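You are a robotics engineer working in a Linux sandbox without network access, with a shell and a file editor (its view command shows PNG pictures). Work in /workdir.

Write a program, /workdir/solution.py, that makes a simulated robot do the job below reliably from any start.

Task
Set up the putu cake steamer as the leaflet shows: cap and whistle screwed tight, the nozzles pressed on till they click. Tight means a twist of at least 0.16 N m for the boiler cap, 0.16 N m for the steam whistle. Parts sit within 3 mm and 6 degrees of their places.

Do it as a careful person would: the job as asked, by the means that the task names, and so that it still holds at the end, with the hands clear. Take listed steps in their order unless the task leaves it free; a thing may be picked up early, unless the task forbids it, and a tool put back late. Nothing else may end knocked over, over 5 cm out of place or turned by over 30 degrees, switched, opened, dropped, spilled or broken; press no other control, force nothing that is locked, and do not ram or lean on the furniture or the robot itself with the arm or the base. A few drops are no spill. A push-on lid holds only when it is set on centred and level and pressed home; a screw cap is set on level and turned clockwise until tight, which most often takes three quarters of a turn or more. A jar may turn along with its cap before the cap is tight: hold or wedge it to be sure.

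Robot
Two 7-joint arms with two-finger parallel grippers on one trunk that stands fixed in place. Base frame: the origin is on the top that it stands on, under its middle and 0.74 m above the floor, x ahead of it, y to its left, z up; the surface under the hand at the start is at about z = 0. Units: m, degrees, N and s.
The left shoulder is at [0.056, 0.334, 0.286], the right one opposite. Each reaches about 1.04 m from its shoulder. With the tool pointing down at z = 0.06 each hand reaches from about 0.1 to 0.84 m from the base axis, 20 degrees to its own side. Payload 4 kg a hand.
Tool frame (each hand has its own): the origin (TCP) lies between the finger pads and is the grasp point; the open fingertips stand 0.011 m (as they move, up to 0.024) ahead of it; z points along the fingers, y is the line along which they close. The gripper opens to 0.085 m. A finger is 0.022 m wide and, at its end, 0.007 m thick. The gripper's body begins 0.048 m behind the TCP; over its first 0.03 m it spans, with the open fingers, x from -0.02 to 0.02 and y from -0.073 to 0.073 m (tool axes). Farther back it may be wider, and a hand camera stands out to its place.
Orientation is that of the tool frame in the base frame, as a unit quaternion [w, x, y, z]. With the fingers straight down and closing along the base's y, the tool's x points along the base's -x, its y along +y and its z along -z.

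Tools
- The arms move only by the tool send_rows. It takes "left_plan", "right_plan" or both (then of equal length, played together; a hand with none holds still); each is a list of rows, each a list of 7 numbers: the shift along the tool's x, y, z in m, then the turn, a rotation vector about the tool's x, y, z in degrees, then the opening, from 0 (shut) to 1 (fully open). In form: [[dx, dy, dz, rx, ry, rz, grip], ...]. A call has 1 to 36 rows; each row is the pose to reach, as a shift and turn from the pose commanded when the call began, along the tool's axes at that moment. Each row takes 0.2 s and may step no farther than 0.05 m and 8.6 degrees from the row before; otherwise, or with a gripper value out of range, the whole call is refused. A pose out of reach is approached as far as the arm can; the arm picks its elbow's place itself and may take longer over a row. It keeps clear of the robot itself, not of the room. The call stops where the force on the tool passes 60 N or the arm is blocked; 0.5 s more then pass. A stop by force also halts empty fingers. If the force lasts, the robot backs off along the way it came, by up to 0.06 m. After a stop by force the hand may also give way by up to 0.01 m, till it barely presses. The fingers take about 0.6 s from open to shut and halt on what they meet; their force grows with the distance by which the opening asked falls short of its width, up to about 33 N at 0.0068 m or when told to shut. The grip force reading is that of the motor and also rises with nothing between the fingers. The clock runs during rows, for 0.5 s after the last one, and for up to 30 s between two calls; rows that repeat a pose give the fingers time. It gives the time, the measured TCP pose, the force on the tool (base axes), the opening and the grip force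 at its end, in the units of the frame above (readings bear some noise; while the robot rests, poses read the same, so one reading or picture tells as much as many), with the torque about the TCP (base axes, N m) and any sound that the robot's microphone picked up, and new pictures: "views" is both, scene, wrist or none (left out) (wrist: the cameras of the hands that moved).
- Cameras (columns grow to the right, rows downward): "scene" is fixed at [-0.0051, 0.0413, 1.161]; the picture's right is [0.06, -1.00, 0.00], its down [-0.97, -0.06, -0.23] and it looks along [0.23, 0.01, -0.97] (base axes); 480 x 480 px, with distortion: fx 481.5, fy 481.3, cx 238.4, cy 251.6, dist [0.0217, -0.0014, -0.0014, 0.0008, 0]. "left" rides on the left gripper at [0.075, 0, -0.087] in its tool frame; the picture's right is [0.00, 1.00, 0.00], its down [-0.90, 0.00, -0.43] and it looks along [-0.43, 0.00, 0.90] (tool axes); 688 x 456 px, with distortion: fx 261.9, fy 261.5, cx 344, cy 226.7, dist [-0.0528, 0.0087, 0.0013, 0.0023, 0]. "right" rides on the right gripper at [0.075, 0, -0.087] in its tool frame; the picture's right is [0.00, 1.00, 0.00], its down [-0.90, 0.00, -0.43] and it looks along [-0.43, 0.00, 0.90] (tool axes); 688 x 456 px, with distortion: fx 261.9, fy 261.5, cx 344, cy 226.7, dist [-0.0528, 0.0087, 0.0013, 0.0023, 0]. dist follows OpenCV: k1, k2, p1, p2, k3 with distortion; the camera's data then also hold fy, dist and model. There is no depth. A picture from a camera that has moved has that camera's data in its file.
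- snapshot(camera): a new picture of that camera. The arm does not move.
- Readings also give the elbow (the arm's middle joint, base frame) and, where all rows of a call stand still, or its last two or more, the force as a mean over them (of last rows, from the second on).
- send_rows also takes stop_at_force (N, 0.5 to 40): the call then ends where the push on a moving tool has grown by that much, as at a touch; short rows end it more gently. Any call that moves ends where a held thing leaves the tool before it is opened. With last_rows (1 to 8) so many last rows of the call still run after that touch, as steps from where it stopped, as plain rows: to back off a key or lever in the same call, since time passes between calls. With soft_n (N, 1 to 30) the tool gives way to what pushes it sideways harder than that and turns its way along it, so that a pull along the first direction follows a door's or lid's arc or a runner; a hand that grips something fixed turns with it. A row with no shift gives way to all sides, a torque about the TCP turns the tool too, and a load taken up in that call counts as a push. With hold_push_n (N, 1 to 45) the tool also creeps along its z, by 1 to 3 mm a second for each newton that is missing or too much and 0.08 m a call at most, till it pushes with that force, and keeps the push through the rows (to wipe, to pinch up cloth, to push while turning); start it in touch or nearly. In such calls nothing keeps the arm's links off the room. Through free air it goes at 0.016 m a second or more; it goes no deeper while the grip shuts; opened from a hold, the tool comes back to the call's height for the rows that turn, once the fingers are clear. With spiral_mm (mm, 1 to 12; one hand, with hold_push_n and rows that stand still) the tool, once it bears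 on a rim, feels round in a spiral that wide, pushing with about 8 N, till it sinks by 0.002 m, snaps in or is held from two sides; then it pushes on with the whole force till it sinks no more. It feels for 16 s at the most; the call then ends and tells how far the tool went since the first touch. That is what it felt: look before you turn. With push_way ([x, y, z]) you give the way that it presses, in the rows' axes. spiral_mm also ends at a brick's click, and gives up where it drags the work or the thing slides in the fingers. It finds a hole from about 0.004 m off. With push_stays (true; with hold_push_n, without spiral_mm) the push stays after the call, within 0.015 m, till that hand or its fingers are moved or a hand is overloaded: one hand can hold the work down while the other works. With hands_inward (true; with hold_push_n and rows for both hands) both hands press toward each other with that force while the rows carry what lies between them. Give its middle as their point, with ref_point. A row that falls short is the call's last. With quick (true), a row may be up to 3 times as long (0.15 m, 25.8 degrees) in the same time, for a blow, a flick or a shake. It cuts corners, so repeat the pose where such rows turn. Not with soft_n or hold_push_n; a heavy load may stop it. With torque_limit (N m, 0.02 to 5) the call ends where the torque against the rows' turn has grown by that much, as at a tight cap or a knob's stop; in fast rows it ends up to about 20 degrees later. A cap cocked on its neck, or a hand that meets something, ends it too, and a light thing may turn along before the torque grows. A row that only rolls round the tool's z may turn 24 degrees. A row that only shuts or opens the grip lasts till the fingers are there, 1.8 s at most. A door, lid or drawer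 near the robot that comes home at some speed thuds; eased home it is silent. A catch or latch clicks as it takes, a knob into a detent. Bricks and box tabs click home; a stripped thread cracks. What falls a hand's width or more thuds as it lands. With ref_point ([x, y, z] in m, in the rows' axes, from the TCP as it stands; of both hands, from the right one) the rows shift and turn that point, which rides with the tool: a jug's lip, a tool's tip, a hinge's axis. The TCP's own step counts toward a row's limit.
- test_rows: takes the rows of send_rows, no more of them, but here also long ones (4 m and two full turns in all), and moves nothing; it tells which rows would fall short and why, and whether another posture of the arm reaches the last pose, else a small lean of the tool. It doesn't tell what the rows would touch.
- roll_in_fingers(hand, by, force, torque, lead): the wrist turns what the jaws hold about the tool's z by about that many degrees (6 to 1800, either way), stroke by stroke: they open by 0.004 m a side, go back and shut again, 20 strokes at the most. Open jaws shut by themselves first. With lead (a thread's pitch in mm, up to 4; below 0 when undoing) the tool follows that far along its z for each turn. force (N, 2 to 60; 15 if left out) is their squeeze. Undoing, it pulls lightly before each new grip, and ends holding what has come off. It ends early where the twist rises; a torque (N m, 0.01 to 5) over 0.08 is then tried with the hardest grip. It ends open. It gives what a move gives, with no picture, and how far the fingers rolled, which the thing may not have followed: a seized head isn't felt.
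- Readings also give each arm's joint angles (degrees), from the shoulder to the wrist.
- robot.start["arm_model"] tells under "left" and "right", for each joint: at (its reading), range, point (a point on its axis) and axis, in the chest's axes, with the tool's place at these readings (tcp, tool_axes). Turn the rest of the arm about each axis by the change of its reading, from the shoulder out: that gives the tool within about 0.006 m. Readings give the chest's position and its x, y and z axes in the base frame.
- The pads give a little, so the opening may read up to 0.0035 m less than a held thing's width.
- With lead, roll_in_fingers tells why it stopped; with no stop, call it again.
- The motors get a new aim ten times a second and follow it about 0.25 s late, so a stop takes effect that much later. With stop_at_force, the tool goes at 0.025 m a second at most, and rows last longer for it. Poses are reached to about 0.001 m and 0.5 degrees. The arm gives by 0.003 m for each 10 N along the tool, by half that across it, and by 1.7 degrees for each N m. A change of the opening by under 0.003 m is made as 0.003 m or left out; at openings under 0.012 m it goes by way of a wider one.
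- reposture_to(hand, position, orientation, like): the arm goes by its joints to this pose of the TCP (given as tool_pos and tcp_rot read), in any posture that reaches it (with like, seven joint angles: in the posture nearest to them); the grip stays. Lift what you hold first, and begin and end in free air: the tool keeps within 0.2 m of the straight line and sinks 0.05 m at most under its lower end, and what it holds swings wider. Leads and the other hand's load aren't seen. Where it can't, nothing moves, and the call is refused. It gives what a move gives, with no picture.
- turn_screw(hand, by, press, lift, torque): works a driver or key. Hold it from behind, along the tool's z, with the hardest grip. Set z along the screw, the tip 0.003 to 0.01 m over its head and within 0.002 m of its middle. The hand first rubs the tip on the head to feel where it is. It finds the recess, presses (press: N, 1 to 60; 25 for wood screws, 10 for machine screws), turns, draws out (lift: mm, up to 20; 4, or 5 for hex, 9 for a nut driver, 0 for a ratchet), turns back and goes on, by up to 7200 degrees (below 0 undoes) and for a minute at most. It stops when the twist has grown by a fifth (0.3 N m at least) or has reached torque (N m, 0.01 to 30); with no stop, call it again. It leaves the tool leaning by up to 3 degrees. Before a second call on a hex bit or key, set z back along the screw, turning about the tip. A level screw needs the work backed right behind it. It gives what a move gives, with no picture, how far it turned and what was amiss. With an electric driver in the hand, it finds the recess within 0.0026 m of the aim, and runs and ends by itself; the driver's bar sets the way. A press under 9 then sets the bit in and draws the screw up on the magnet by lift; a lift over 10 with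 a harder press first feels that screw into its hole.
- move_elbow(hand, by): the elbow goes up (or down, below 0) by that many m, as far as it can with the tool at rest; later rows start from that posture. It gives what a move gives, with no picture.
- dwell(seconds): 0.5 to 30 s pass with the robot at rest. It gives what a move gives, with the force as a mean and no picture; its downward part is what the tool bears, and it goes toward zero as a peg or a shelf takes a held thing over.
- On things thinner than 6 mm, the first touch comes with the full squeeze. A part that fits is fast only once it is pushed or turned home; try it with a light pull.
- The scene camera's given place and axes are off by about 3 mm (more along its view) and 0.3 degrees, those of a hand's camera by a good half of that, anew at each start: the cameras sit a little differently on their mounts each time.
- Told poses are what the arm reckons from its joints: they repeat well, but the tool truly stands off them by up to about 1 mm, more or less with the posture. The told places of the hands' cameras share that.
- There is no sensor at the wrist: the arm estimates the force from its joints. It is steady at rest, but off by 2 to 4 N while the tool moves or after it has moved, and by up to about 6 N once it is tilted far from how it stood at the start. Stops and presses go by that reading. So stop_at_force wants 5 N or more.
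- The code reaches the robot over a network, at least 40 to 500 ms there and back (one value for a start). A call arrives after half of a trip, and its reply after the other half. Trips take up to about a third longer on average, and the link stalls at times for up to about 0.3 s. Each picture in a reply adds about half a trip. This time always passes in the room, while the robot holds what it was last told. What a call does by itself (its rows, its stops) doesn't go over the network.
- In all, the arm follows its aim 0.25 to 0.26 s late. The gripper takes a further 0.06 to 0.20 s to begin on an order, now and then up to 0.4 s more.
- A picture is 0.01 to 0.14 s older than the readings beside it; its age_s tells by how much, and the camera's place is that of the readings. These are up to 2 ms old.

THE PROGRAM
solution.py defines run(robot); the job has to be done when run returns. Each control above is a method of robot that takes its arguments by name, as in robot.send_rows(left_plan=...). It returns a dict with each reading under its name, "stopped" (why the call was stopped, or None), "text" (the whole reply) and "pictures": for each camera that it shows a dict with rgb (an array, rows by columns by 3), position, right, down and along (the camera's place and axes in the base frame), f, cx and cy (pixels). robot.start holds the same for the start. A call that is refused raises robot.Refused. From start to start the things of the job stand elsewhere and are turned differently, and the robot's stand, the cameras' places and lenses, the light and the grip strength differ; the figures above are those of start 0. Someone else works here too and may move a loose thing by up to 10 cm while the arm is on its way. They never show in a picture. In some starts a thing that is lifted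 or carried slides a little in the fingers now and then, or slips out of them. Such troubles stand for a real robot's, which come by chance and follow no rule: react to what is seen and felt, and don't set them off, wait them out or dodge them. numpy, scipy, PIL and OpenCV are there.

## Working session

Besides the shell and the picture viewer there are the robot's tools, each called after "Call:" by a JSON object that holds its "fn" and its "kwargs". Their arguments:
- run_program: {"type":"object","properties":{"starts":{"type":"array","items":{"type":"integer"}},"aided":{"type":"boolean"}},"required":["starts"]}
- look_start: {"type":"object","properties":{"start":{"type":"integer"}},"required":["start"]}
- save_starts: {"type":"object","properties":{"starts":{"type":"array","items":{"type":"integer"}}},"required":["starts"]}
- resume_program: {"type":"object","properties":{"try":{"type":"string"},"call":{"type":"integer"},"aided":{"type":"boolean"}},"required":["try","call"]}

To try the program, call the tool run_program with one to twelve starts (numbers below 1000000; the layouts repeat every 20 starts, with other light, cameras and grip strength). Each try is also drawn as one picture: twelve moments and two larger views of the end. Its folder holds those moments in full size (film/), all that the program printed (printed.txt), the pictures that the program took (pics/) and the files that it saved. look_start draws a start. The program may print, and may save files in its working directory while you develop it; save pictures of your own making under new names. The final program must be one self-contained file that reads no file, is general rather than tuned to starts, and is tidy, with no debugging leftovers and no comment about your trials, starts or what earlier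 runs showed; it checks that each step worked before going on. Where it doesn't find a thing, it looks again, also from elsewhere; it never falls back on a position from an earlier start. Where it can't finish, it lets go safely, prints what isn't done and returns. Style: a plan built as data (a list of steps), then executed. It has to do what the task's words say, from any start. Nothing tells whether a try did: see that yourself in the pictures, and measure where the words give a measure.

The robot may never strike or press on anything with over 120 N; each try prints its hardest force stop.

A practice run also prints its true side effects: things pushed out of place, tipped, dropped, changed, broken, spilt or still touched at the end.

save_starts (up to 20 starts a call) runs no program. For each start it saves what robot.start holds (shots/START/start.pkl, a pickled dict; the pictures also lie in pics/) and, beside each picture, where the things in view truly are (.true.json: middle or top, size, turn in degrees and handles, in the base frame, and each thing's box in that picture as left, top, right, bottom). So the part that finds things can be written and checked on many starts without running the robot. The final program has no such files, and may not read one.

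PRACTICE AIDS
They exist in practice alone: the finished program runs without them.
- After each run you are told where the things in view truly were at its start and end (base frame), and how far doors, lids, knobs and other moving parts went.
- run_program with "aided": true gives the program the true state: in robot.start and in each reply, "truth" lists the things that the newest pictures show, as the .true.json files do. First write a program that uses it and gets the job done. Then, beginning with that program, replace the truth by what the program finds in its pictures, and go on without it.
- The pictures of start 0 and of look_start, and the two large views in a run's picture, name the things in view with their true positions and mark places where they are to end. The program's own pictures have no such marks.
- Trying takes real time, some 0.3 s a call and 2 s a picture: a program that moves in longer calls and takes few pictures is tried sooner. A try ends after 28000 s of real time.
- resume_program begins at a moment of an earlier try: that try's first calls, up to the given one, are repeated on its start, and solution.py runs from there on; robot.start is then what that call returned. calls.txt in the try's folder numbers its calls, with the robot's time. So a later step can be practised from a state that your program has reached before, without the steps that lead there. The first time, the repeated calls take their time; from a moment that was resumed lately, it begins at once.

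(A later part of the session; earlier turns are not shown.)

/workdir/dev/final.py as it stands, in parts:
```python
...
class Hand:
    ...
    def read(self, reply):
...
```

Call:
{"fn": "run_program", "kwargs": {"starts": [48,49,50,51,52,53,54,55,56,57,58,59]}}

```text
start 48: the program ran to its end; ended at 865 s after 348 calls; force stops 0; side effects: none; picture: runs/035_start48/film.png
truly, at the start (base frame, m): steamer boiler middle [0.334, -0.071, 0.068], turned -179.0 degrees; sieve disc middle [0.139, -0.299, 0.006], turned -157.0 degrees; green bamboo tube middle [0.377, -0.278, 0.042], turned 10.0 degrees; sieve disc middle [0.218, -0.312, 0.01], turned 95.0 degrees; yellow bamboo tube middle [0.355, -0.418, 0.042], turned -92.0 degrees; sieve disc middle [0.272, -0.371, 0.01], turned 150.0 degrees; green bamboo tube middle [0.416, -0.364, 0.042], turned 24.0 degrees; sieve disc middle [0.268, -0.477, 0.01], turned -176.0 degrees; yellow bamboo tube middle [0.368, -0.495, 0.042], turned 174.0 degrees; boiler cap middle [0.406, 0.27, 0.012], turned 64.0 degrees; steam whistle middle [0.301, 0.427, 0.012], turned 167.0 degrees; steam nozzle middle [0.24, 0.34, 0.022], turned 180.0 degrees; steam nozzle middle [0.397, 0.404, 0.019], turned -50.0 degrees; steam nozzle middle [0.236, 0.116, 0.022], turned 70.0 degrees; steam nozzle middle [0.386, 0.114, 0.022], turned 51.0 degrees; steamer leaflet middle [0.603, 0.165, 0.133], turned -91.0 degrees
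truly, at the end (base frame, m): steamer boiler middle [0.334, -0.07, 0.068], turned -179.0 degrees; sieve disc middle [0.364, -0.028, 0.142], turned 170.0 degrees; green bamboo tube middle [0.426, -0.028, 0.174], turned 13.0 degrees; yellow bamboo tube middle [0.364, -0.028, 0.174], turned -17.0 degrees; sieve disc middle [0.302, -0.03, 0.142], turned 150.0 degrees; green bamboo tube middle [0.301, -0.029, 0.174], turned 114.0 degrees; yellow bamboo tube middle [0.238, -0.03, 0.174], turned -51.0 degrees; boiler cap middle [0.41, -0.114, 0.131], turned 64.0 degrees; steam whistle middle [0.26, -0.117, 0.154], turned -59.0 degrees; steam nozzle middle [0.302, -0.029, 0.133], turned -150.0 degrees; steam nozzle middle [0.24, -0.03, 0.133], turned -172.0 degrees; steam nozzle middle [0.364, -0.028, 0.133], turned 10.0 degrees; steam nozzle middle [0.426, -0.027, 0.133], turned 24.0 degrees; black tray middle [0.336, -0.373, 0.007], turned -86.0 degrees; white tray middle [0.315, 0.24, 0.007], turned -90.0 degrees
The steamer is set up.

start 49: the program ran to its end; ended at 857 s after 347 calls; force stops 0; side effects: none; picture: runs/035_start49/film.png
truly, at the start (base frame, m): steamer boiler middle [0.241, 0.091, 0.068], turned -175.0 degrees; sieve disc middle [0.227, -0.152, 0.01], turned 31.0 degrees; green bamboo tube middle [0.405, -0.128, 0.042], turned 162.0 degrees; sieve disc middle [0.123, -0.186, 0.006], turned -160.0 degrees; yellow bamboo tube middle [0.426, -0.343, 0.042], turned 180.0 degrees; sieve disc middle [0.198, -0.254, 0.01], turned 15.0 degrees; green bamboo tube middle [0.317, -0.286, 0.042], turned 127.0 degrees; sieve disc middle [0.321, -0.118, 0.01], turned 159.0 degrees; yellow bamboo tube middle [0.331, -0.201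, 0.042], turned 107.0 degrees; boiler cap middle [0.351, 0.504, 0.012], turned -140.0 degrees; steam whistle middle [0.422, 0.377, 0.016], turned -92.0 degrees; steam nozzle middle [0.24, 0.49, 0.022], turned 180.0 degrees; steam nozzle middle [0.284, 0.381, 0.022], turned -157.0 degrees; steam nozzle middle [0.245, 0.294, 0.022], turned 176.0 degrees; steam nozzle middle [0.395, 0.266, 0.022], turned -40.0 degrees; steamer leaflet middle [0.584, 0.31, 0.133], turned -88.0 degrees
truly, at the end (base frame, m): steamer boiler middle [0.241, 0.09, 0.068], turned -175.0 degrees; sieve disc middle [0.268, 0.135, 0.142], turned 1.0 degrees; green bamboo tube middle [0.331, 0.14, 0.174], turned 162.0 degrees; yellow bamboo tube middle [0.146, 0.125, 0.174], turned -105.0 degrees; green bamboo tube middle [0.208, 0.13, 0.174], turned 127.0 degrees; yellow bamboo tube middle [0.268, 0.134, 0.174], turned 151.0 degrees; boiler cap middle [0.32, 0.052, 0.131], turned 85.0 degrees; steam whistle middle [0.171, 0.039, 0.154], turned -59.0 degrees; steam nozzle middle [0.145, 0.124, 0.133], turned 105.0 degrees; steam nozzle middle [0.207, 0.129, 0.133], turned 174.0 degrees; steam nozzle middle [0.269, 0.135, 0.133], turned 176.0 degrees; steam nozzle middle [0.33, 0.141, 0.133], turned -25.0 degrees; white tray middle [0.315, 0.39, 0.007], turned -90.0 degrees; black tray middle [0.315, -0.22, 0.007], turned -90.0 degrees
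The steamer is set up.

start 50: the program ran to its end; ended at 1126 s after 392 calls; force stops 0; side effects: none; picture: runs/035_start50/film.png
truly, at the start (base frame, m): steamer boiler middle [0.24, 0.063, 0.068], turned -7.0 degrees; sieve disc middle [0.09, -0.167, 0.006], turned 121.0 degrees; green bamboo tube middle [0.284, -0.105, 0.042], turned 127.0 degrees; sieve disc middle [0.208, -0.181, 0.01], turned -13.0 degrees; yellow bamboo tube middle [0.39, -0.234, 0.042], turned -116.0 degrees; sieve disc middle [0.289, -0.168, 0.01], turned 104.0 degrees; green bamboo tube middle [0.312, -0.254, 0.042], turned 33.0 degrees; sieve disc middle [0.236, -0.301, 0.01], turned -79.0 degrees; yellow bamboo tube middle [0.302, -0.336, 0.042], turned -150.0 degrees; boiler cap middle [0.407, 0.395, 0.012], turned 69.0 degrees; steam whistle middle [0.398, 0.589, 0.012], turned 72.0 degrees; steam nozzle middle [0.24, 0.49, 0.022], turned 180.0 degrees; steam nozzle middle [0.293, 0.57, 0.018], turned -49.0 degrees; steam nozzle middle [0.24, 0.356, 0.022], turned 180.0 degrees; steam nozzle middle [0.424, 0.306, 0.022], turned 103.0 degrees; steamer leaflet middle [0.57, 0.448, 0.133], turned -89.0 degrees
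truly, at the end (base frame, m): steamer boiler middle [0.24, 0.063, 0.068], turned -7.0 degrees; sieve disc middle [0.328, 0.009, 0.142], turned -126.0 degrees; green bamboo tube middle [0.143, 0.032, 0.174], turned 98.0 degrees; yellow bamboo tube middle [0.328, 0.009, 0.174], turned -85.0 degrees; green bamboo tube middle [0.267, 0.017, 0.174], turned 35.0 degrees; yellow bamboo tube middle [0.203, 0.025, 0.174], turned -80.0 degrees; boiler cap middle [0.171, 0.116, 0.131], turned -38.0 degrees; steam whistle middle [0.32, 0.099, 0.154], turned 54.0 degrees; steam nozzle middle [0.266, 0.017, 0.133], turned 150.0 degrees; steam nozzle middle [0.328, 0.01, 0.133], turned 177.0 degrees; steam nozzle middle [0.143, 0.031, 0.133], turned 166.0 degrees; white tray middle [0.315, 0.39, 0.007], turned -90.0 degrees; black tray middle [0.315, -0.218, 0.007], turned -89.0 degrees
The steamer is set up.

start 51: the program ran to its end; ended at 883 s after 378 calls; force stops 0; side effects: none; picture: runs/035_start51/film.png
truly, at the start (base frame, m): steamer boiler middle [0.34, 0.085, 0.068], turned -90.0 degrees; sieve disc middle [0.119, -0.156, 0.006], turned -17.0 degrees; green bamboo tube middle [0.384, -0.195, 0.042], turned -130.0 degrees; sieve disc middle [0.242, -0.15, 0.01], turned 28.0 degrees; yellow bamboo tube middle [0.242, -0.339, 0.042], turned 112.0 degrees; sieve disc middle [0.1, -0.23, 0.006], turned -114.0 degrees; green bamboo tube middle [0.345, -0.293, 0.042], turned -44.0 degrees; sieve disc middle [0.322, -0.127, 0.01], turned -12.0 degrees; yellow bamboo tube middle [0.312, -0.207, 0.042], turned -132.0 degrees; boiler cap middle [0.424, 0.512, 0.012], turned -81.0 degrees; steam whistle middle [0.424, 0.342, 0.016],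 turned -94.0 degrees; steam nozzle middle [0.24, 0.49, 0.022], turned 180.0 degrees; steam nozzle middle [0.342, 0.423, 0.022], turned -154.0 degrees; steam nozzle middle [0.243, 0.392, 0.022], turned -12.0 degrees; steam nozzle middle [0.403, 0.26, 0.022], turned -52.0 degrees; steamer leaflet middle [0.574, 0.404, 0.133], turned -90.0 degrees
truly, at the end (base frame, m): steamer boiler middle [0.341, 0.085, 0.068], turned -90.0 degrees; green bamboo tube middle [0.298, 0.177, 0.174], turned -131.0 degrees; yellow bamboo tube middle [0.298, -0.009, 0.174], turned -158.0 degrees; green bamboo tube middle [0.299, 0.055, 0.174], turned 60.0 degrees; yellow bamboo tube middle [0.299, 0.115, 0.174], turned -117.0 degrees; boiler cap middle [0.386, 0.159, 0.131], turned 180.0 degrees; steam whistle middle [0.385, 0.009, 0.154], turned -146.0 degrees; steam nozzle middle [0.298, -0.008, 0.133], turned 75.0 degrees; steam nozzle middle [0.298, 0.054, 0.133], turned 176.0 degrees; steam nozzle middle [0.299, 0.116, 0.133], turned -117.0 degrees; steam nozzle middle [0.299, 0.178, 0.133], turned -99.0 degrees; white tray middle [0.315, 0.39, 0.007], turned -90.0 degrees; black tray middle [0.325, -0.228, 0.007], turned -87.0 degrees
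The steamer is set up.

start 52: the program ran to its end; ended at 933 s after 365 calls; force stops 0; side effects: none; picture: runs/035_start52/film.png
truly, at the start (base frame, m): steamer boiler middle [0.361, 0.086, 0.068], turned -94.0 degrees; sieve disc middle [0.257, -0.263, 0.01], turned -149.0 degrees; green bamboo tube middle [0.33, -0.242, 0.042], turned -164.0 degrees; sieve disc middle [0.04, -0.238, 0.006], turned 131.0 degrees; yellow bamboo tube middle [0.327, -0.134, 0.042], turned 89.0 degrees; sieve disc middle [0.14, -0.244, 0.006], turned -40.0 degrees; green bamboo tube middle [0.438, -0.149, 0.042], turned 108.0 degrees; sieve disc middle [0.406, -0.323, 0.01], turned -129.0 degrees; yellow bamboo tube middle [0.448, -0.252, 0.042], turned 107.0 degrees; boiler cap middle [0.308, 0.499, 0.012], turned 123.0 degrees; steam whistle middle [0.424, 0.369, 0.016], turned -105.0 degrees; steam nozzle middle [0.24, 0.49, 0.022], turned 180.0 degrees; steam nozzle middle [0.411, 0.487, 0.022], turned 141.0 degrees; steam nozzle middle [0.237, 0.304, 0.022], turned 32.0 degrees; steam nozzle middle [0.403, 0.268, 0.022], turned 167.0 degrees; steamer leaflet middle [0.602, 0.44, 0.133], turned -94.0 degrees
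truly, at the end (base frame, m): steamer boiler middle [0.361, 0.087, 0.068], turned -94.0 degrees; green bamboo tube middle [0.319, 0.059, 0.174], turned -164.0 degrees; sieve disc middle [0.314, -0.003, 0.142], turned 26.0 degrees; yellow bamboo tube middle [0.322, 0.121, 0.174], turned 119.0 degrees; sieve disc middle [0.322, 0.121, 0.142], turned -115.0 degrees; green bamboo tube middle [0.325, 0.181, 0.174], turned 153.0 degrees; sieve disc middle [0.318, 0.058, 0.142], turned -99.0 degrees; yellow bamboo tube middle [0.315, -0.003, 0.174], turned 166.0 degrees; boiler cap middle [0.411, 0.159, 0.131], turned 97.0 degrees; steam whistle middle [0.401, 0.009, 0.154], turned 33.0 degrees; steam nozzle middle [0.317, 0.058, 0.133], turned -179.0 degrees; steam nozzle middle [0.313, -0.004, 0.133], turned 51.0 degrees; steam nozzle middle [0.321, 0.12, 0.133], turned 33.0 degrees; steam nozzle middle [0.325, 0.182, 0.133], turned 122.0 degrees; white tray middle [0.315, 0.39, 0.007], turned -90.0 degrees; black tray middle [0.342, -0.223, 0.007], turned -90.0 degrees
the fingers missed the steam nozzle; trying again
The steamer is set up.

start 53: the program ran to its end; ended at 907 s after 337 calls; force stops 0; side effects: none; picture: runs/035_start53/film.png
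truly, at the start (base frame, m): steamer boiler middle [0.376, 0.085, 0.068], turned -90.0 degrees; sieve disc middle [0.233, -0.257, 0.01], turned 13.0 degrees; green bamboo tube middle [0.313, -0.11, 0.042], turned -44.0 degrees; sieve disc middle [0.125, -0.27, 0.006], turned -112.0 degrees; yellow bamboo tube middle [0.366, -0.272, 0.042], turned 139.0 degrees; sieve disc middle [0.164, -0.189, 0.006], turned 96.0 degrees; green bamboo tube middle [0.373, -0.182, 0.042], turned -19.0 degrees; sieve disc middle [0.244, -0.342, 0.01], turned 82.0 degrees; yellow bamboo tube middle [0.305, -0.191, 0.042], turned -68.0 degrees; boiler cap middle [0.342, 0.509, 0.012], turned -139.0 degrees; steam whistle middle [0.432, 0.469, 0.016], turned -82.0 degrees; steam nozzle middle [0.24, 0.49, 0.022], turned 180.0 degrees; steam nozzle middle [0.416, 0.263, 0.022], turned -9.0 degrees; steam nozzle middle [0.235, 0.41, 0.022], turned 49.0 degrees; steam nozzle middle [0.352, 0.258, 0.022], turned -94.0 degrees; steamer leaflet middle [0.606, 0.376, 0.133], turned -88.0 degrees
truly, at the end (base frame, m): steamer boiler middle [0.376, 0.085, 0.068], turned -90.0 degrees; sieve disc middle [0.334, 0.116, 0.142], turned -78.0 degrees; green bamboo tube middle [0.335, 0.177, 0.174], turned 1.0 degrees; yellow bamboo tube middle [0.332, -0.007, 0.174], turned 154.0 degrees; sieve disc middle [0.335, 0.178, 0.142], turned 36.0 degrees; green bamboo tube middle [0.334, 0.055, 0.174], turned 11.0 degrees; yellow bamboo tube middle [0.334, 0.116, 0.174], turned -68.0 degrees; boiler cap middle [0.422, 0.16, 0.131], turned 117.0 degrees; steam whistle middle [0.421, 0.01, 0.154], turned 65.0 degrees; steam nozzle middle [0.334, -0.008, 0.133], turned 60.0 degrees; steam nozzle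 middle [0.335, 0.116, 0.133], turned -39.0 degrees; steam nozzle middle [0.334, 0.054, 0.133], turned -41.0 degrees; steam nozzle middle [0.335, 0.178, 0.133], turned -124.0 degrees; white tray middle [0.315, 0.39, 0.007], turned -90.0 degrees; black tray middle [0.315, -0.22, 0.007], turned -90.0 degrees
The steamer is set up.

start 54: the program ran to its end; ended at 885 s after 378 calls; force stops 0; side effects: none; picture: runs/035_start54/film.png
truly, at the start (base frame, m): steamer boiler middle [0.337, -0.014, 0.068], turned -89.0 degrees; sieve disc middle [0.24, -0.221, 0.01], turned 180.0 degrees; green bamboo tube middle [0.339, -0.288, 0.042], turned -157.0 degrees; sieve disc middle [0.264, -0.337, 0.01], turned 65.0 degrees; yellow bamboo tube middle [0.407, -0.375, 0.042], turned 118.0 degrees; sieve disc middle [0.109, -0.251, 0.006], turned -119.0 degrees; green bamboo tube middle [0.326, -0.221, 0.042], turned -169.0 degrees; sieve disc middle [0.431, -0.438, 0.01], turned 27.0 degrees; yellow bamboo tube middle [0.362, -0.441, 0.042], turned -80.0 degrees; boiler cap middle [0.341, 0.402, 0.012], turned -11.0 degrees; steam whistle middle [0.241, 0.197, 0.016], turned -123.0 degrees; steam nozzle middle [0.241, 0.393, 0.022], turned 180.0 degrees; steam nozzle middle [0.4, 0.251, 0.022], turned 78.0 degrees; steam nozzle middle [0.24, 0.259, 0.022], turned 180.0 degrees; steam nozzle middle [0.368, 0.162, 0.022], turned -92.0 degrees; steamer leaflet middle [0.576, 0.284, 0.133], turned -90.0 degrees
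truly, at the end (base frame, m): steamer boiler middle [0.337, -0.013, 0.068], turned -89.0 degrees; sieve disc middle [0.293, 0.079, 0.142], turned 135.0 degrees; green bamboo tube middle [0.296, -0.045, 0.174], turned -142.0 degrees; sieve disc middle [0.295, -0.045, 0.142], turned 156.0 degrees; yellow bamboo tube middle [0.295, 0.016, 0.174], turned 148.0 degrees; sieve disc middle [0.294, 0.016, 0.142], turned -89.0 degrees; green bamboo tube middle [0.293, 0.079, 0.174], turned -167.0 degrees; yellow bamboo tube middle [0.297, -0.107, 0.174], turned 10.0 degrees; boiler cap middle [0.38, 0.063, 0.131], turned -54.0 degrees; steam whistle middle [0.384, -0.087, 0.154], turned -76.0 degrees; steam nozzle middle [0.297, -0.107, 0.133], turned -151.0 degrees; steam nozzle middle [0.296, -0.045, 0.133], turned 93.0 degrees; steam nozzle middle [0.294, 0.017, 0.133], turned -136.0 degrees; steam nozzle middle [0.292, 0.078, 0.133], turned -107.0 degrees; black tray middle [0.315, -0.32, 0.007], turned -90.0 degrees; white tray middle [0.315, 0.292, 0.007], turned -90.0 degrees
the fingers missed the green tube; trying again
The steamer is set up.

start 55: the program ran to its end; ended at 939 s after 366 calls; force stops 0; side effects: none; picture: runs/035_start55/film.png
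truly, at the start (base frame, m): steamer boiler middle [0.34, -0.015, 0.068], turned -90.0 degrees; sieve disc middle [0.126, -0.273, 0.006], turned 154.0 degrees; green bamboo tube middle [0.372, -0.296, 0.042], turned -108.0 degrees; sieve disc middle [0.269, -0.232, 0.01], turned -82.0 degrees; yellow bamboo tube middle [0.284, -0.375, 0.042], turned 70.0 degrees; sieve disc middle [0.028, -0.247, 0.006], turned 3.0 degrees; green bamboo tube middle [0.431, -0.239, 0.042], turned -78.0 degrees; sieve disc middle [0.221, -0.385, 0.01], turned -19.0 degrees; yellow bamboo tube middle [0.32, -0.442, 0.042], turned -100.0 degrees; boiler cap middle [0.353, 0.403, 0.012], turned 42.0 degrees; steam whistle middle [0.398, 0.222, 0.016], turned 159.0 degrees; steam nozzle middle [0.24, 0.39, 0.022], turned -180.0 degrees; steam nozzle middle [0.433, 0.293, 0.022], turned 56.0 degrees; steam nozzle middle [0.24, 0.186, 0.022], turned 134.0 degrees; steam nozzle middle [0.248, 0.323, 0.022], turned -91.0 degrees; steamer leaflet middle [0.592, 0.243, 0.133], turned -93.0 degrees
truly, at the end (base frame, m): steamer boiler middle [0.34, -0.015, 0.068], turned -90.0 degrees; sieve disc middle [0.298, 0.017, 0.142], turned -175.0 degrees; green bamboo tube middle [0.298, -0.045, 0.174], turned -77.0 degrees; sieve disc middle [0.298, 0.078, 0.142], turned -51.0 degrees; yellow bamboo tube middle [0.299, 0.018, 0.174], turned -167.0 degrees; green bamboo tube middle [0.298, 0.079, 0.174], turned -17.0 degrees; sieve disc middle [0.298, -0.045, 0.142], turned 15.0 degrees; yellow bamboo tube middle [0.298, -0.107, 0.174], turned -41.0 degrees; boiler cap middle [0.385, 0.06, 0.131], turned -1.0 degrees; steam whistle middle [0.385, -0.09, 0.154], turned 53.0 degrees; steam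 nozzle middle [0.298, -0.108, 0.133], turned -150.0 degrees; steam nozzle middle [0.298, 0.016, 0.133], turned 27.0 degrees; steam nozzle middle [0.298, 0.078, 0.133], turned 134.0 degrees; steam nozzle middle [0.298, -0.046, 0.133], turned -91.0 degrees; black tray middle [0.315, -0.32, 0.007], turned -102.0 degrees; white tray middle [0.315, 0.29, 0.007], turned -90.0 degrees
the fingers missed the sieve disc; trying again
The steamer is set up.

start 56: the program ran to its end; ended at 761 s after 326 calls; force stops 0; side effects: none; picture: runs/035_start56/film.png
truly, at the start (base frame, m): steamer boiler middle [0.342, -0.153, 0.068], turned -1.0 degrees; sieve disc middle [0.266, -0.35, 0.01], turned 102.0 degrees; green bamboo tube middle [0.36, -0.311, 0.042], turned -48.0 degrees; sieve disc middle [0.195, -0.387, 0.01], turned 13.0 degrees; yellow bamboo tube middle [0.405, -0.469, 0.042], turned 126.0 degrees; sieve disc middle [0.283, -0.433, 0.01], turned -152.0 degrees; green bamboo tube middle [0.413, -0.396, 0.042], turned -134.0 degrees; sieve disc middle [0.255, -0.514, 0.01], turned -81.0 degrees; yellow bamboo tube middle [0.328, -0.509, 0.042], turned -163.0 degrees; boiler cap middle [0.258, 0.401, 0.008], turned 106.0 degrees; steam whistle middle [0.421, 0.082, 0.015], turned 126.0 degrees; steam nozzle middle [0.24, 0.29, 0.022], turned 180.0 degrees; steam nozzle middle [0.348, 0.398, 0.018], turned 58.0 degrees; steam nozzle middle [0.243, 0.181, 0.022], turned -90.0 degrees; steam nozzle middle [0.27, 0.066, 0.022], turned -102.0 degrees; steamer leaflet middle [0.589, 0.215, 0.133], turned -94.0 degrees
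truly, at the end (base frame, m): steamer boiler middle [0.341, -0.152, 0.068], turned -1.0 degrees; sieve disc middle [0.247, -0.191, 0.142], turned 147.0 degrees; green bamboo tube middle [0.247, -0.191, 0.174], turned -4.0 degrees; sieve disc middle [0.309, -0.194, 0.142], turned -1.0 degrees; yellow bamboo tube middle [0.308, -0.194, 0.174], turned 156.0 degrees; sieve disc middle [0.37, -0.195, 0.142], turned -62.0 degrees; green bamboo tube middle [0.369, -0.196, 0.174], turned -59.0 degrees; sieve disc middle [0.432, -0.196, 0.142], turned 23.0 degrees; yellow bamboo tube middle [0.433, -0.196, 0.174], turned -88.0 degrees; boiler cap middle [0.267, -0.105, 0.131], turned 139.0 degrees; steam whistle middle [0.417, -0.109, 0.154], turned 103.0 degrees; steam nozzle middle [0.371, -0.195, 0.133], turned -106.0 degrees; steam nozzle middle [0.433, -0.196, 0.133], turned -107.0 degrees; steam nozzle middle [0.309, -0.193, 0.133], turned -165.0 degrees; steam nozzle middle [0.247, -0.191, 0.133], turned -162.0 degrees; black tray middle [0.307, -0.427, 0.007], turned -86.0 degrees
The steamer is set up.

start 57: the program ran to its end; ended at 967 s after 391 calls; force stops 0; side effects: none; picture: runs/035_start57/film.png
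truly, at the start (base frame, m): steamer boiler middle [0.281, -0.054, 0.068], turned -90.0 degrees; sieve disc middle [0.18, -0.283, 0.01], turned -161.0 degrees; green bamboo tube middle [0.311, -0.263, 0.042], turned -61.0 degrees; sieve disc middle [0.163, -0.341, 0.01], turned 102.0 degrees; yellow bamboo tube middle [0.274, -0.47, 0.042], turned 75.0 degrees; sieve disc middle [0.113, -0.406, 0.006], turned 60.0 degrees; green bamboo tube middle [0.333, -0.347, 0.042], turned 70.0 degrees; sieve disc middle [0.258, -0.39, 0.01], turned 159.0 degrees; yellow bamboo tube middle [0.372, -0.432, 0.042], turned 56.0 degrees; boiler cap middle [0.306, 0.365, 0.012], turned 157.0 degrees; steam whistle middle [0.272, 0.204, 0.016], turned 123.0 degrees; steam nozzle middle [0.19, 0.34, 0.022], turned 180.0 degrees; steam nozzle middle [0.379, 0.181, 0.022], turned 28.0 degrees; steam nozzle middle [0.19, 0.206, 0.022], turned 180.0 degrees; steam nozzle middle [0.26, 0.139, 0.022], turned 180.0 degrees; steamer leaflet middle [0.529, 0.212, 0.133], turned -91.0 degrees
truly, at the end (base frame, m): steamer boiler middle [0.282, -0.054, 0.068], turned -90.0 degrees; sieve disc middle [0.24, 0.039, 0.142], turned 138.0 degrees; green bamboo tube middle [0.241, 0.04, 0.174], turned -46.0 degrees; sieve disc middle [0.24, -0.022, 0.142], turned 72.0 degrees; yellow bamboo tube middle [0.24, -0.146, 0.174], turned 150.0 degrees; green bamboo tube middle [0.24, -0.084, 0.174], turned 115.0 degrees; yellow bamboo tube middle [0.24, -0.02, 0.174], turned 131.0 degrees; boiler cap middle [0.327, 0.021, 0.131], turned 99.0 degrees; steam whistle middle [0.327, -0.129, 0.154], turned -50.0 degrees; steam nozzle middle [0.24, -0.147, 0.133], turned -45.0 degrees; steam nozzle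 middle [0.24, -0.085, 0.133], turned -1.0 degrees; steam nozzle middle [0.24, -0.023, 0.133], turned 166.0 degrees; steam nozzle middle [0.24, 0.039, 0.133], turned 165.0 degrees; black tray middle [0.265, -0.37, 0.007], turned -90.0 degrees; white tray middle [0.265, 0.24, 0.007], turned -90.0 degrees; steamer leaflet middle [0.529, 0.212, 0.133], turned -91.0 degrees
the fingers missed the steam nozzle; trying again
The steamer is set up.

start 58: the program ran to its end; ended at 936 s after 373 calls; force stops 0; side effects: none; picture: runs/035_start58/film.png
truly, at the start (base frame, m): steamer boiler middle [0.342, -0.018, 0.068], turned -89.0 degrees; green bamboo tube middle [0.337, -0.291, 0.042], turned 61.0 degrees; sieve disc middle [0.218, -0.346, 0.01], turned -117.0 degrees; yellow bamboo tube middle [0.343, -0.455, 0.042], turned 159.0 degrees; sieve disc middle [0.281, -0.357, 0.01], turned 45.0 degrees; green bamboo tube middle [0.258, -0.42, 0.042], turned 69.0 degrees; sieve disc middle [0.277, -0.205, 0.01], turned -18.0 degrees; yellow bamboo tube middle [0.416, -0.368, 0.042], turned -65.0 degrees; boiler cap middle [0.375, 0.293, 0.012], turned -4.0 degrees; steam whistle middle [0.329, 0.415, 0.016], turned 2.0 degrees; steam nozzle middle [0.239, 0.352, 0.022], turned 120.0 degrees; steam nozzle middle [0.424, 0.404, 0.022], turned 148.0 degrees; steam nozzle middle [0.235, 0.182, 0.022], turned 14.0 degrees; steam nozzle middle [0.411, 0.18, 0.022], turned -95.0 degrees; black tray middle [0.318, -0.334, 0.007], turned -91.0 degrees; steamer leaflet middle [0.609, 0.332, 0.133], turned -94.0 degrees
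truly, at the end (base frame, m): steamer boiler middle [0.343, -0.019, 0.068], turned -89.0 degrees; sieve disc middle [0.299, 0.073, 0.142], turned 131.0 degrees; green bamboo tube middle [0.299, 0.074, 0.174], turned 121.0 degrees; sieve disc middle [0.3, 0.011, 0.142], turned 137.0 degrees; yellow bamboo tube middle [0.302, -0.113, 0.174], turned -96.0 degrees; green bamboo tube middle [0.3, -0.051, 0.174], turned 98.0 degrees; yellow bamboo tube middle [0.3, 0.012, 0.174], turned 45.0 degrees; boiler cap middle [0.386, 0.057, 0.131], turned -19.0 degrees; steam whistle middle [0.389, -0.093, 0.154], turned 61.0 degrees; steam nozzle middle [0.3, 0.012, 0.133], turned 165.0 degrees; steam nozzle middle [0.301, -0.05, 0.133], turned 73.0 degrees; steam nozzle middle [0.302, -0.112, 0.133], turned -16.0 degrees; steam nozzle middle [0.299, 0.074, 0.133], turned -110.0 degrees; black tray middle [0.318, -0.334, 0.007], turned -91.0 degrees; white tray middle [0.315, 0.29, 0.007], turned -90.0 degrees
The steamer is set up.

start 59: the program ran to its end; ended at 911 s after 376 calls; force stops 0; side effects: none; picture: runs/035_start59/film.png
truly, at the start (base frame, m): steamer boiler middle [0.342, -0.019, 0.068], turned -91.0 degrees; sieve disc middle [0.257, -0.229, 0.01], turned 176.0 degrees; green bamboo tube middle [0.352, -0.235, 0.042], turned 176.0 degrees; sieve disc middle [0.09, -0.248, 0.006], turned -73.0 degrees; yellow bamboo tube middle [0.428, -0.402, 0.042], turned 80.0 degrees; sieve disc middle [0.211, -0.287, 0.01], turned 72.0 degrees; green bamboo tube middle [0.401, -0.331, 0.042], turned 86.0 degrees; sieve disc middle [0.425, -0.228, 0.01], turned 35.0 degrees; yellow bamboo tube middle [0.331, -0.293, 0.042], turned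 15.0 degrees; boiler cap middle [0.355, 0.376, 0.012], turned -132.0 degrees; steam whistle middle [0.395, 0.257, 0.016], turned -106.0 degrees; steam nozzle middle [0.24, 0.39, 0.022], turned 180.0 degrees; steam nozzle middle [0.262, 0.319, 0.022], turned 3.0 degrees; steam nozzle middle [0.239, 0.217, 0.022], turned -37.0 degrees; steam nozzle middle [0.32, 0.242, 0.022], turned 66.0 degrees; steamer leaflet middle [0.582, 0.259, 0.133], turned -94.0 degrees
truly, at the end (base frame, m): steamer boiler middle [0.341, -0.019, 0.068], turned -91.0 degrees; sieve disc middle [0.301, 0.074, 0.142], turned -63.0 degrees; green bamboo tube middle [0.302, 0.074, 0.174], turned -94.0 degrees; sieve disc middle [0.299, -0.049, 0.142], turned -43.0 degrees; yellow bamboo tube middle [0.3, -0.112, 0.174], turned 155.0 degrees; green bamboo tube middle [0.3, -0.05, 0.174], turned 170.0 degrees; sieve disc middle [0.3, 0.011, 0.142], turned 111.0 degrees; yellow bamboo tube middle [0.301, 0.012, 0.174], turned 105.0 degrees; boiler cap middle [0.387, 0.055, 0.131], turned -117.0 degrees; steam whistle middle [0.386, -0.095, 0.154], turned 89.0 degrees; steam nozzle middle [0.298, -0.112, 0.133], turned -39.0 degrees; steam nozzle middle [0.299, -0.05, 0.133], turned -42.0 degrees; steam nozzle middle [0.301, 0.074, 0.133], turned -68.0 degrees; steam nozzle middle [0.3, 0.012, 0.133], turned 36.0 degrees; white tray middle [0.315, 0.29, 0.007], turned -90.0 degrees; black tray middle [0.325, -0.333, 0.007], turned -94.0 degrees
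the fingers missed the boiler cap; trying again
The steamer is set up.
```

```bash
cd /workdir/runs; python - <<'E'
import re,glob,numpy as np
rows={}
for f in sorted(glob.glob('03[45]_start*/log.txt')):
    L=open(f).read().splitlines(); last=None
    for l in L:
        m=re.search(r'check ok (\[.*?\]) ([\d.]+)',l)
        if m: last=(eval(m[1]),float(m[2]))
        m=re.search(r'DONE (\w+ \w+)',l)
        if m: rows.setdefault(m[1].split()[1],[]).append((np.hypot(*last[0][:2]),last[1],f[4:11]))
for k,v in rows.items():
    a=np.array([x[:2] for x in v]); print(k,len(v),'off',np.percentile(a[:,0],[50,90,100]).round(2),'tilt',np.percentile(a[:,1],[50,90,100]),sorted(v)[-2:])
E
for s in 48 49 50 51 52 53 54 55 56 57 58 59; do echo == $s $(grep -c dwel 035_start$s/log.txt) dwells; grep "survey\|FAIL\|FIND\|DRAW\|UNSURE" 035_start$s/log.txt | cut -c1-130; done
```

```text
cap 20 off [0.2  0.37 0.57] tilt [1.1  1.72 2.2 ] [(np.float64(0.5126507680673071), 1.6, 'start54'), (np.float64(0.5749584767615832), 1.2, 'start52')]
whistle 20 off [0.17 0.36 0.47] tilt [0.5  0.72 1.  ] [(np.float64(0.37491765762631135), 0.9, 'start49'), (np.float64(0.4726429730779883), 0.2, 'start40')]
nozzle 80 off [0.31 0.64 1.1 ] tilt [1.8 2.8 3.8] [(np.float64(1.0831224953808318), 2.6, 'start48'), (np.float64(1.0966660795337841), 2.9, 'start52')]
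disc 80 off [0.42 0.91 1.19] tilt [1.85 3.1  4.1 ] [(np.float64(1.0983726325796723), 1.5, 'start52'), (np.float64(1.1855695382389007), 1.0, 'start51')]
tube 80 off [0.7  1.32 2.19] tilt [0.7 1.1 2.2] [(np.float64(1.63570727515653), 1.3, 'start46'), (np.float64(2.1866413514794782), 0.5, 'start56')]
== 48 0 dwells
  12.6 #10 survey cpu 23.5 13 things [[0.45, -1.34, -0.76, 0.01, -0.03, 0.22], [0.18, 1.35, -1.42, -0.01, 0.02, -0.01]]
 689.6 #253 FIND sieve disc ('sieve disc o=[266.5, -478.5, 2.7] a=[0.003, -0.002, 1.0]', 0, '') cpu 6
== 49 0 dwells
  20.9 #13 survey cpu 24.6 14 things [[-0.25, -1.43, 1.64, -0.09, -0.07, 0.01], [0.88, 0.34, -3.79, 0.15, 0.04, 0.08]]
 669.1 #245 DRAW [0.013, 0.0, 0.0]
== 50 2 dwells
  25.1 #13 survey cpu 21.7 14 things [[-0.24, -0.53, 1.86, -0.12, -0.0, -0.06], [-0.68, 2.21, 0.81, 0.01, 0.04, -0.02]]
 248.3 #67 aim offset [0.0796, 0.0205, 0.0] UNSURE 
 252.1 #69 aim offset [0.0288, 0.0671, 0.0] UNSURE 
 826.2 #274 FIND sieve disc ('sieve disc o=[90.9, -168.1, 0.3] a=[0.006, -0.001, 1.0]', 0, '') cpu 8
== 51 0 dwells
  19.7 #13 survey cpu 23.2 14 things [[-1.81, 0.6, 3.47, 0.01, 0.03, -0.27], [-0.36, 0.97, 0.89, 0.06, -0.01, -0.0]]
  70.7 #21 DRAW [-0.0283, -0.0283, 0.0]
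 602.0 #217 aim offset [-0.2411, -0.194, 0.0] UNSURE 
 604.7 #219 aim offset [0.1689, -0.1933, 0.0] UNSURE 
 763.5 #306 aim offset [0.1575, -0.041, 0.0] UNSURE 
 766.9 #308 aim offset [-0.1991, 0.7034, 0.0] UNSURE 
== 52 0 dwells
  22.1 #13 survey cpu 23.6 13 things [[0.54, -0.12, -1.66, -0.02, 0.07, -0.07], [1.23, -1.8, -1.68, 0.08, 0.06, 0.21]]
 461.4 #135 FAIL take the fingers missed the steam nozzle
 471.8 #142 FIND steam nozzle ('steam nozzle o=[291.0, 284.2, 2.9] a=[0.002, 0.013, 1.0]', 1, '') cpu 11
 719.8 #259 FIND sieve disc ('sieve disc o=[39.6, -237.9, -0.1] a=[0.005, 0.003, 1.0]', 0, '') cpu 5
== 53 0 dwells
  19.2 #12 survey cpu 24.3 14 things [[-0.72, -0.58, 0.5, -0.07, -0.07, -0.1], [-0.68, 0.55, 0.2, 0.04, 0.01, -0.05]]
== 54 0 dwells
  11.6 #10 survey cpu 24.2 13 things [[-0.14, 2.6, 1.1, -0.04, 0.05, -0.01], [-2.01, 0.63, 3.33, -0.08, 0.13, 0.08]]
 648.2 #253 FIND sieve disc ('sieve disc o=[429.7, -436.9, 4.2] a=[0.001, -0.042, 0.999]', 2, '') cpu 14
 685.5 #261 DRAW [-0.0092, 0.0092, 0.0]
 728.2 #286 FAIL take the fingers missed the green tube
 736.5 #293 FIND green tube ('green tube o=[268.7, -221.1, 3.6] a=[0.008, 0.005, 1.0]', 1, '') cpu 7
== 55 0 dwells
  13.8 #10 survey cpu 24.1 13 things [[0.24, -0.21, 1.16, -0.13, 0.13, 0.08], [2.09, 2.39, -2.06, -0.03, -0.01, -0.08]]
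 671.1 #237 FIND sieve disc ('sieve disc o=[27.6, -246.5, -0.8] a=[0.0, 0.002, 1.0]', 0, '') cpu 5
 703.2 #248 FAIL take the fingers missed the sieve disc
 723.4 #258 FIND sieve disc ('sieve disc o=[-22.6, -253.9, 0.0] a=[0.005, 0.009, 1.0]', 1, '') cpu 4
== 56 0 dwells
  13.3 #10 survey cpu 25.8 14 things [[2.2, 0.23, -3.06, -0.0, 0.01, 0.16], [0.84, -0.75, -0.79, 0.15, -0.01, -0.07]]
== 57 0 dwells
  13.1 #10 survey cpu 24.7 12 things [[-2.09, -0.16, 1.49, 0.05, -0.09, 0.04], [-0.03, -0.92, 0.91, -0.0, -0.02, 0.06]]
 462.7 #139 FAIL take the fingers missed the steam nozzle
 474.2 #146 FIND steam nozzle ('steam nozzle o=[251.2, 130.0, 2.4] a=[0.0, 0.026, 1.0]', 1, '') cpu 10
 698.7 #248 FIND sieve disc ('sieve disc o=[112.6, -404.8, -0.8] a=[0.037, -0.013, 0.999]', 2, '') cpu 4
 728.8 #255 DRAW [-0.0283, -0.0283, 0.0]
 779.9 #284 FIND sieve disc ('sieve disc o=[257.5, -389.5, 3.0] a=[0.007, -0.006, 1.0]', 1, '') cpu 6
== 58 0 dwells
  13.5 #10 survey cpu 24.7 13 things [[3.41, 0.52, 0.36, 0.03, 0.03, -0.08], [0.54, -0.02, -1.3, 0.13, 0.08, 0.14]]
 572.4 #172 FIND steam nozzle ('steam nozzle o=[234.8, 180.3, 2.7] a=[-0.024, 0.023, 0.999]', 2, '') cpu 8
 744.4 #257 DRAW [-0.0, -0.013, 0.0]
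== 59 0 dwells
  12.1 #10 survey cpu 26.1 14 things [[-0.06, 0.64, 0.32, -0.1, 0.08, 0.01], [0.75, -0.09, -3.17, 0.01, 0.11, -0.03]]
  56.9 #19 FAIL take the fingers missed the boiler cap
  64.7 #26 FIND boiler cap ('boiler cap o=[313.6, 326.6, 3.2] a=[0.004, 0.005, 1.0]', 0, '') cpu 5
 504.3 #165 aim offset [0.0624, -0.055, 0.0] UNSURE 
 508.5 #168 aim offset [-0.3913, 0.1269, 0.0] UNSURE 
 728.6 #270 DRAW [0.0283, -0.0283, 0.0]
```

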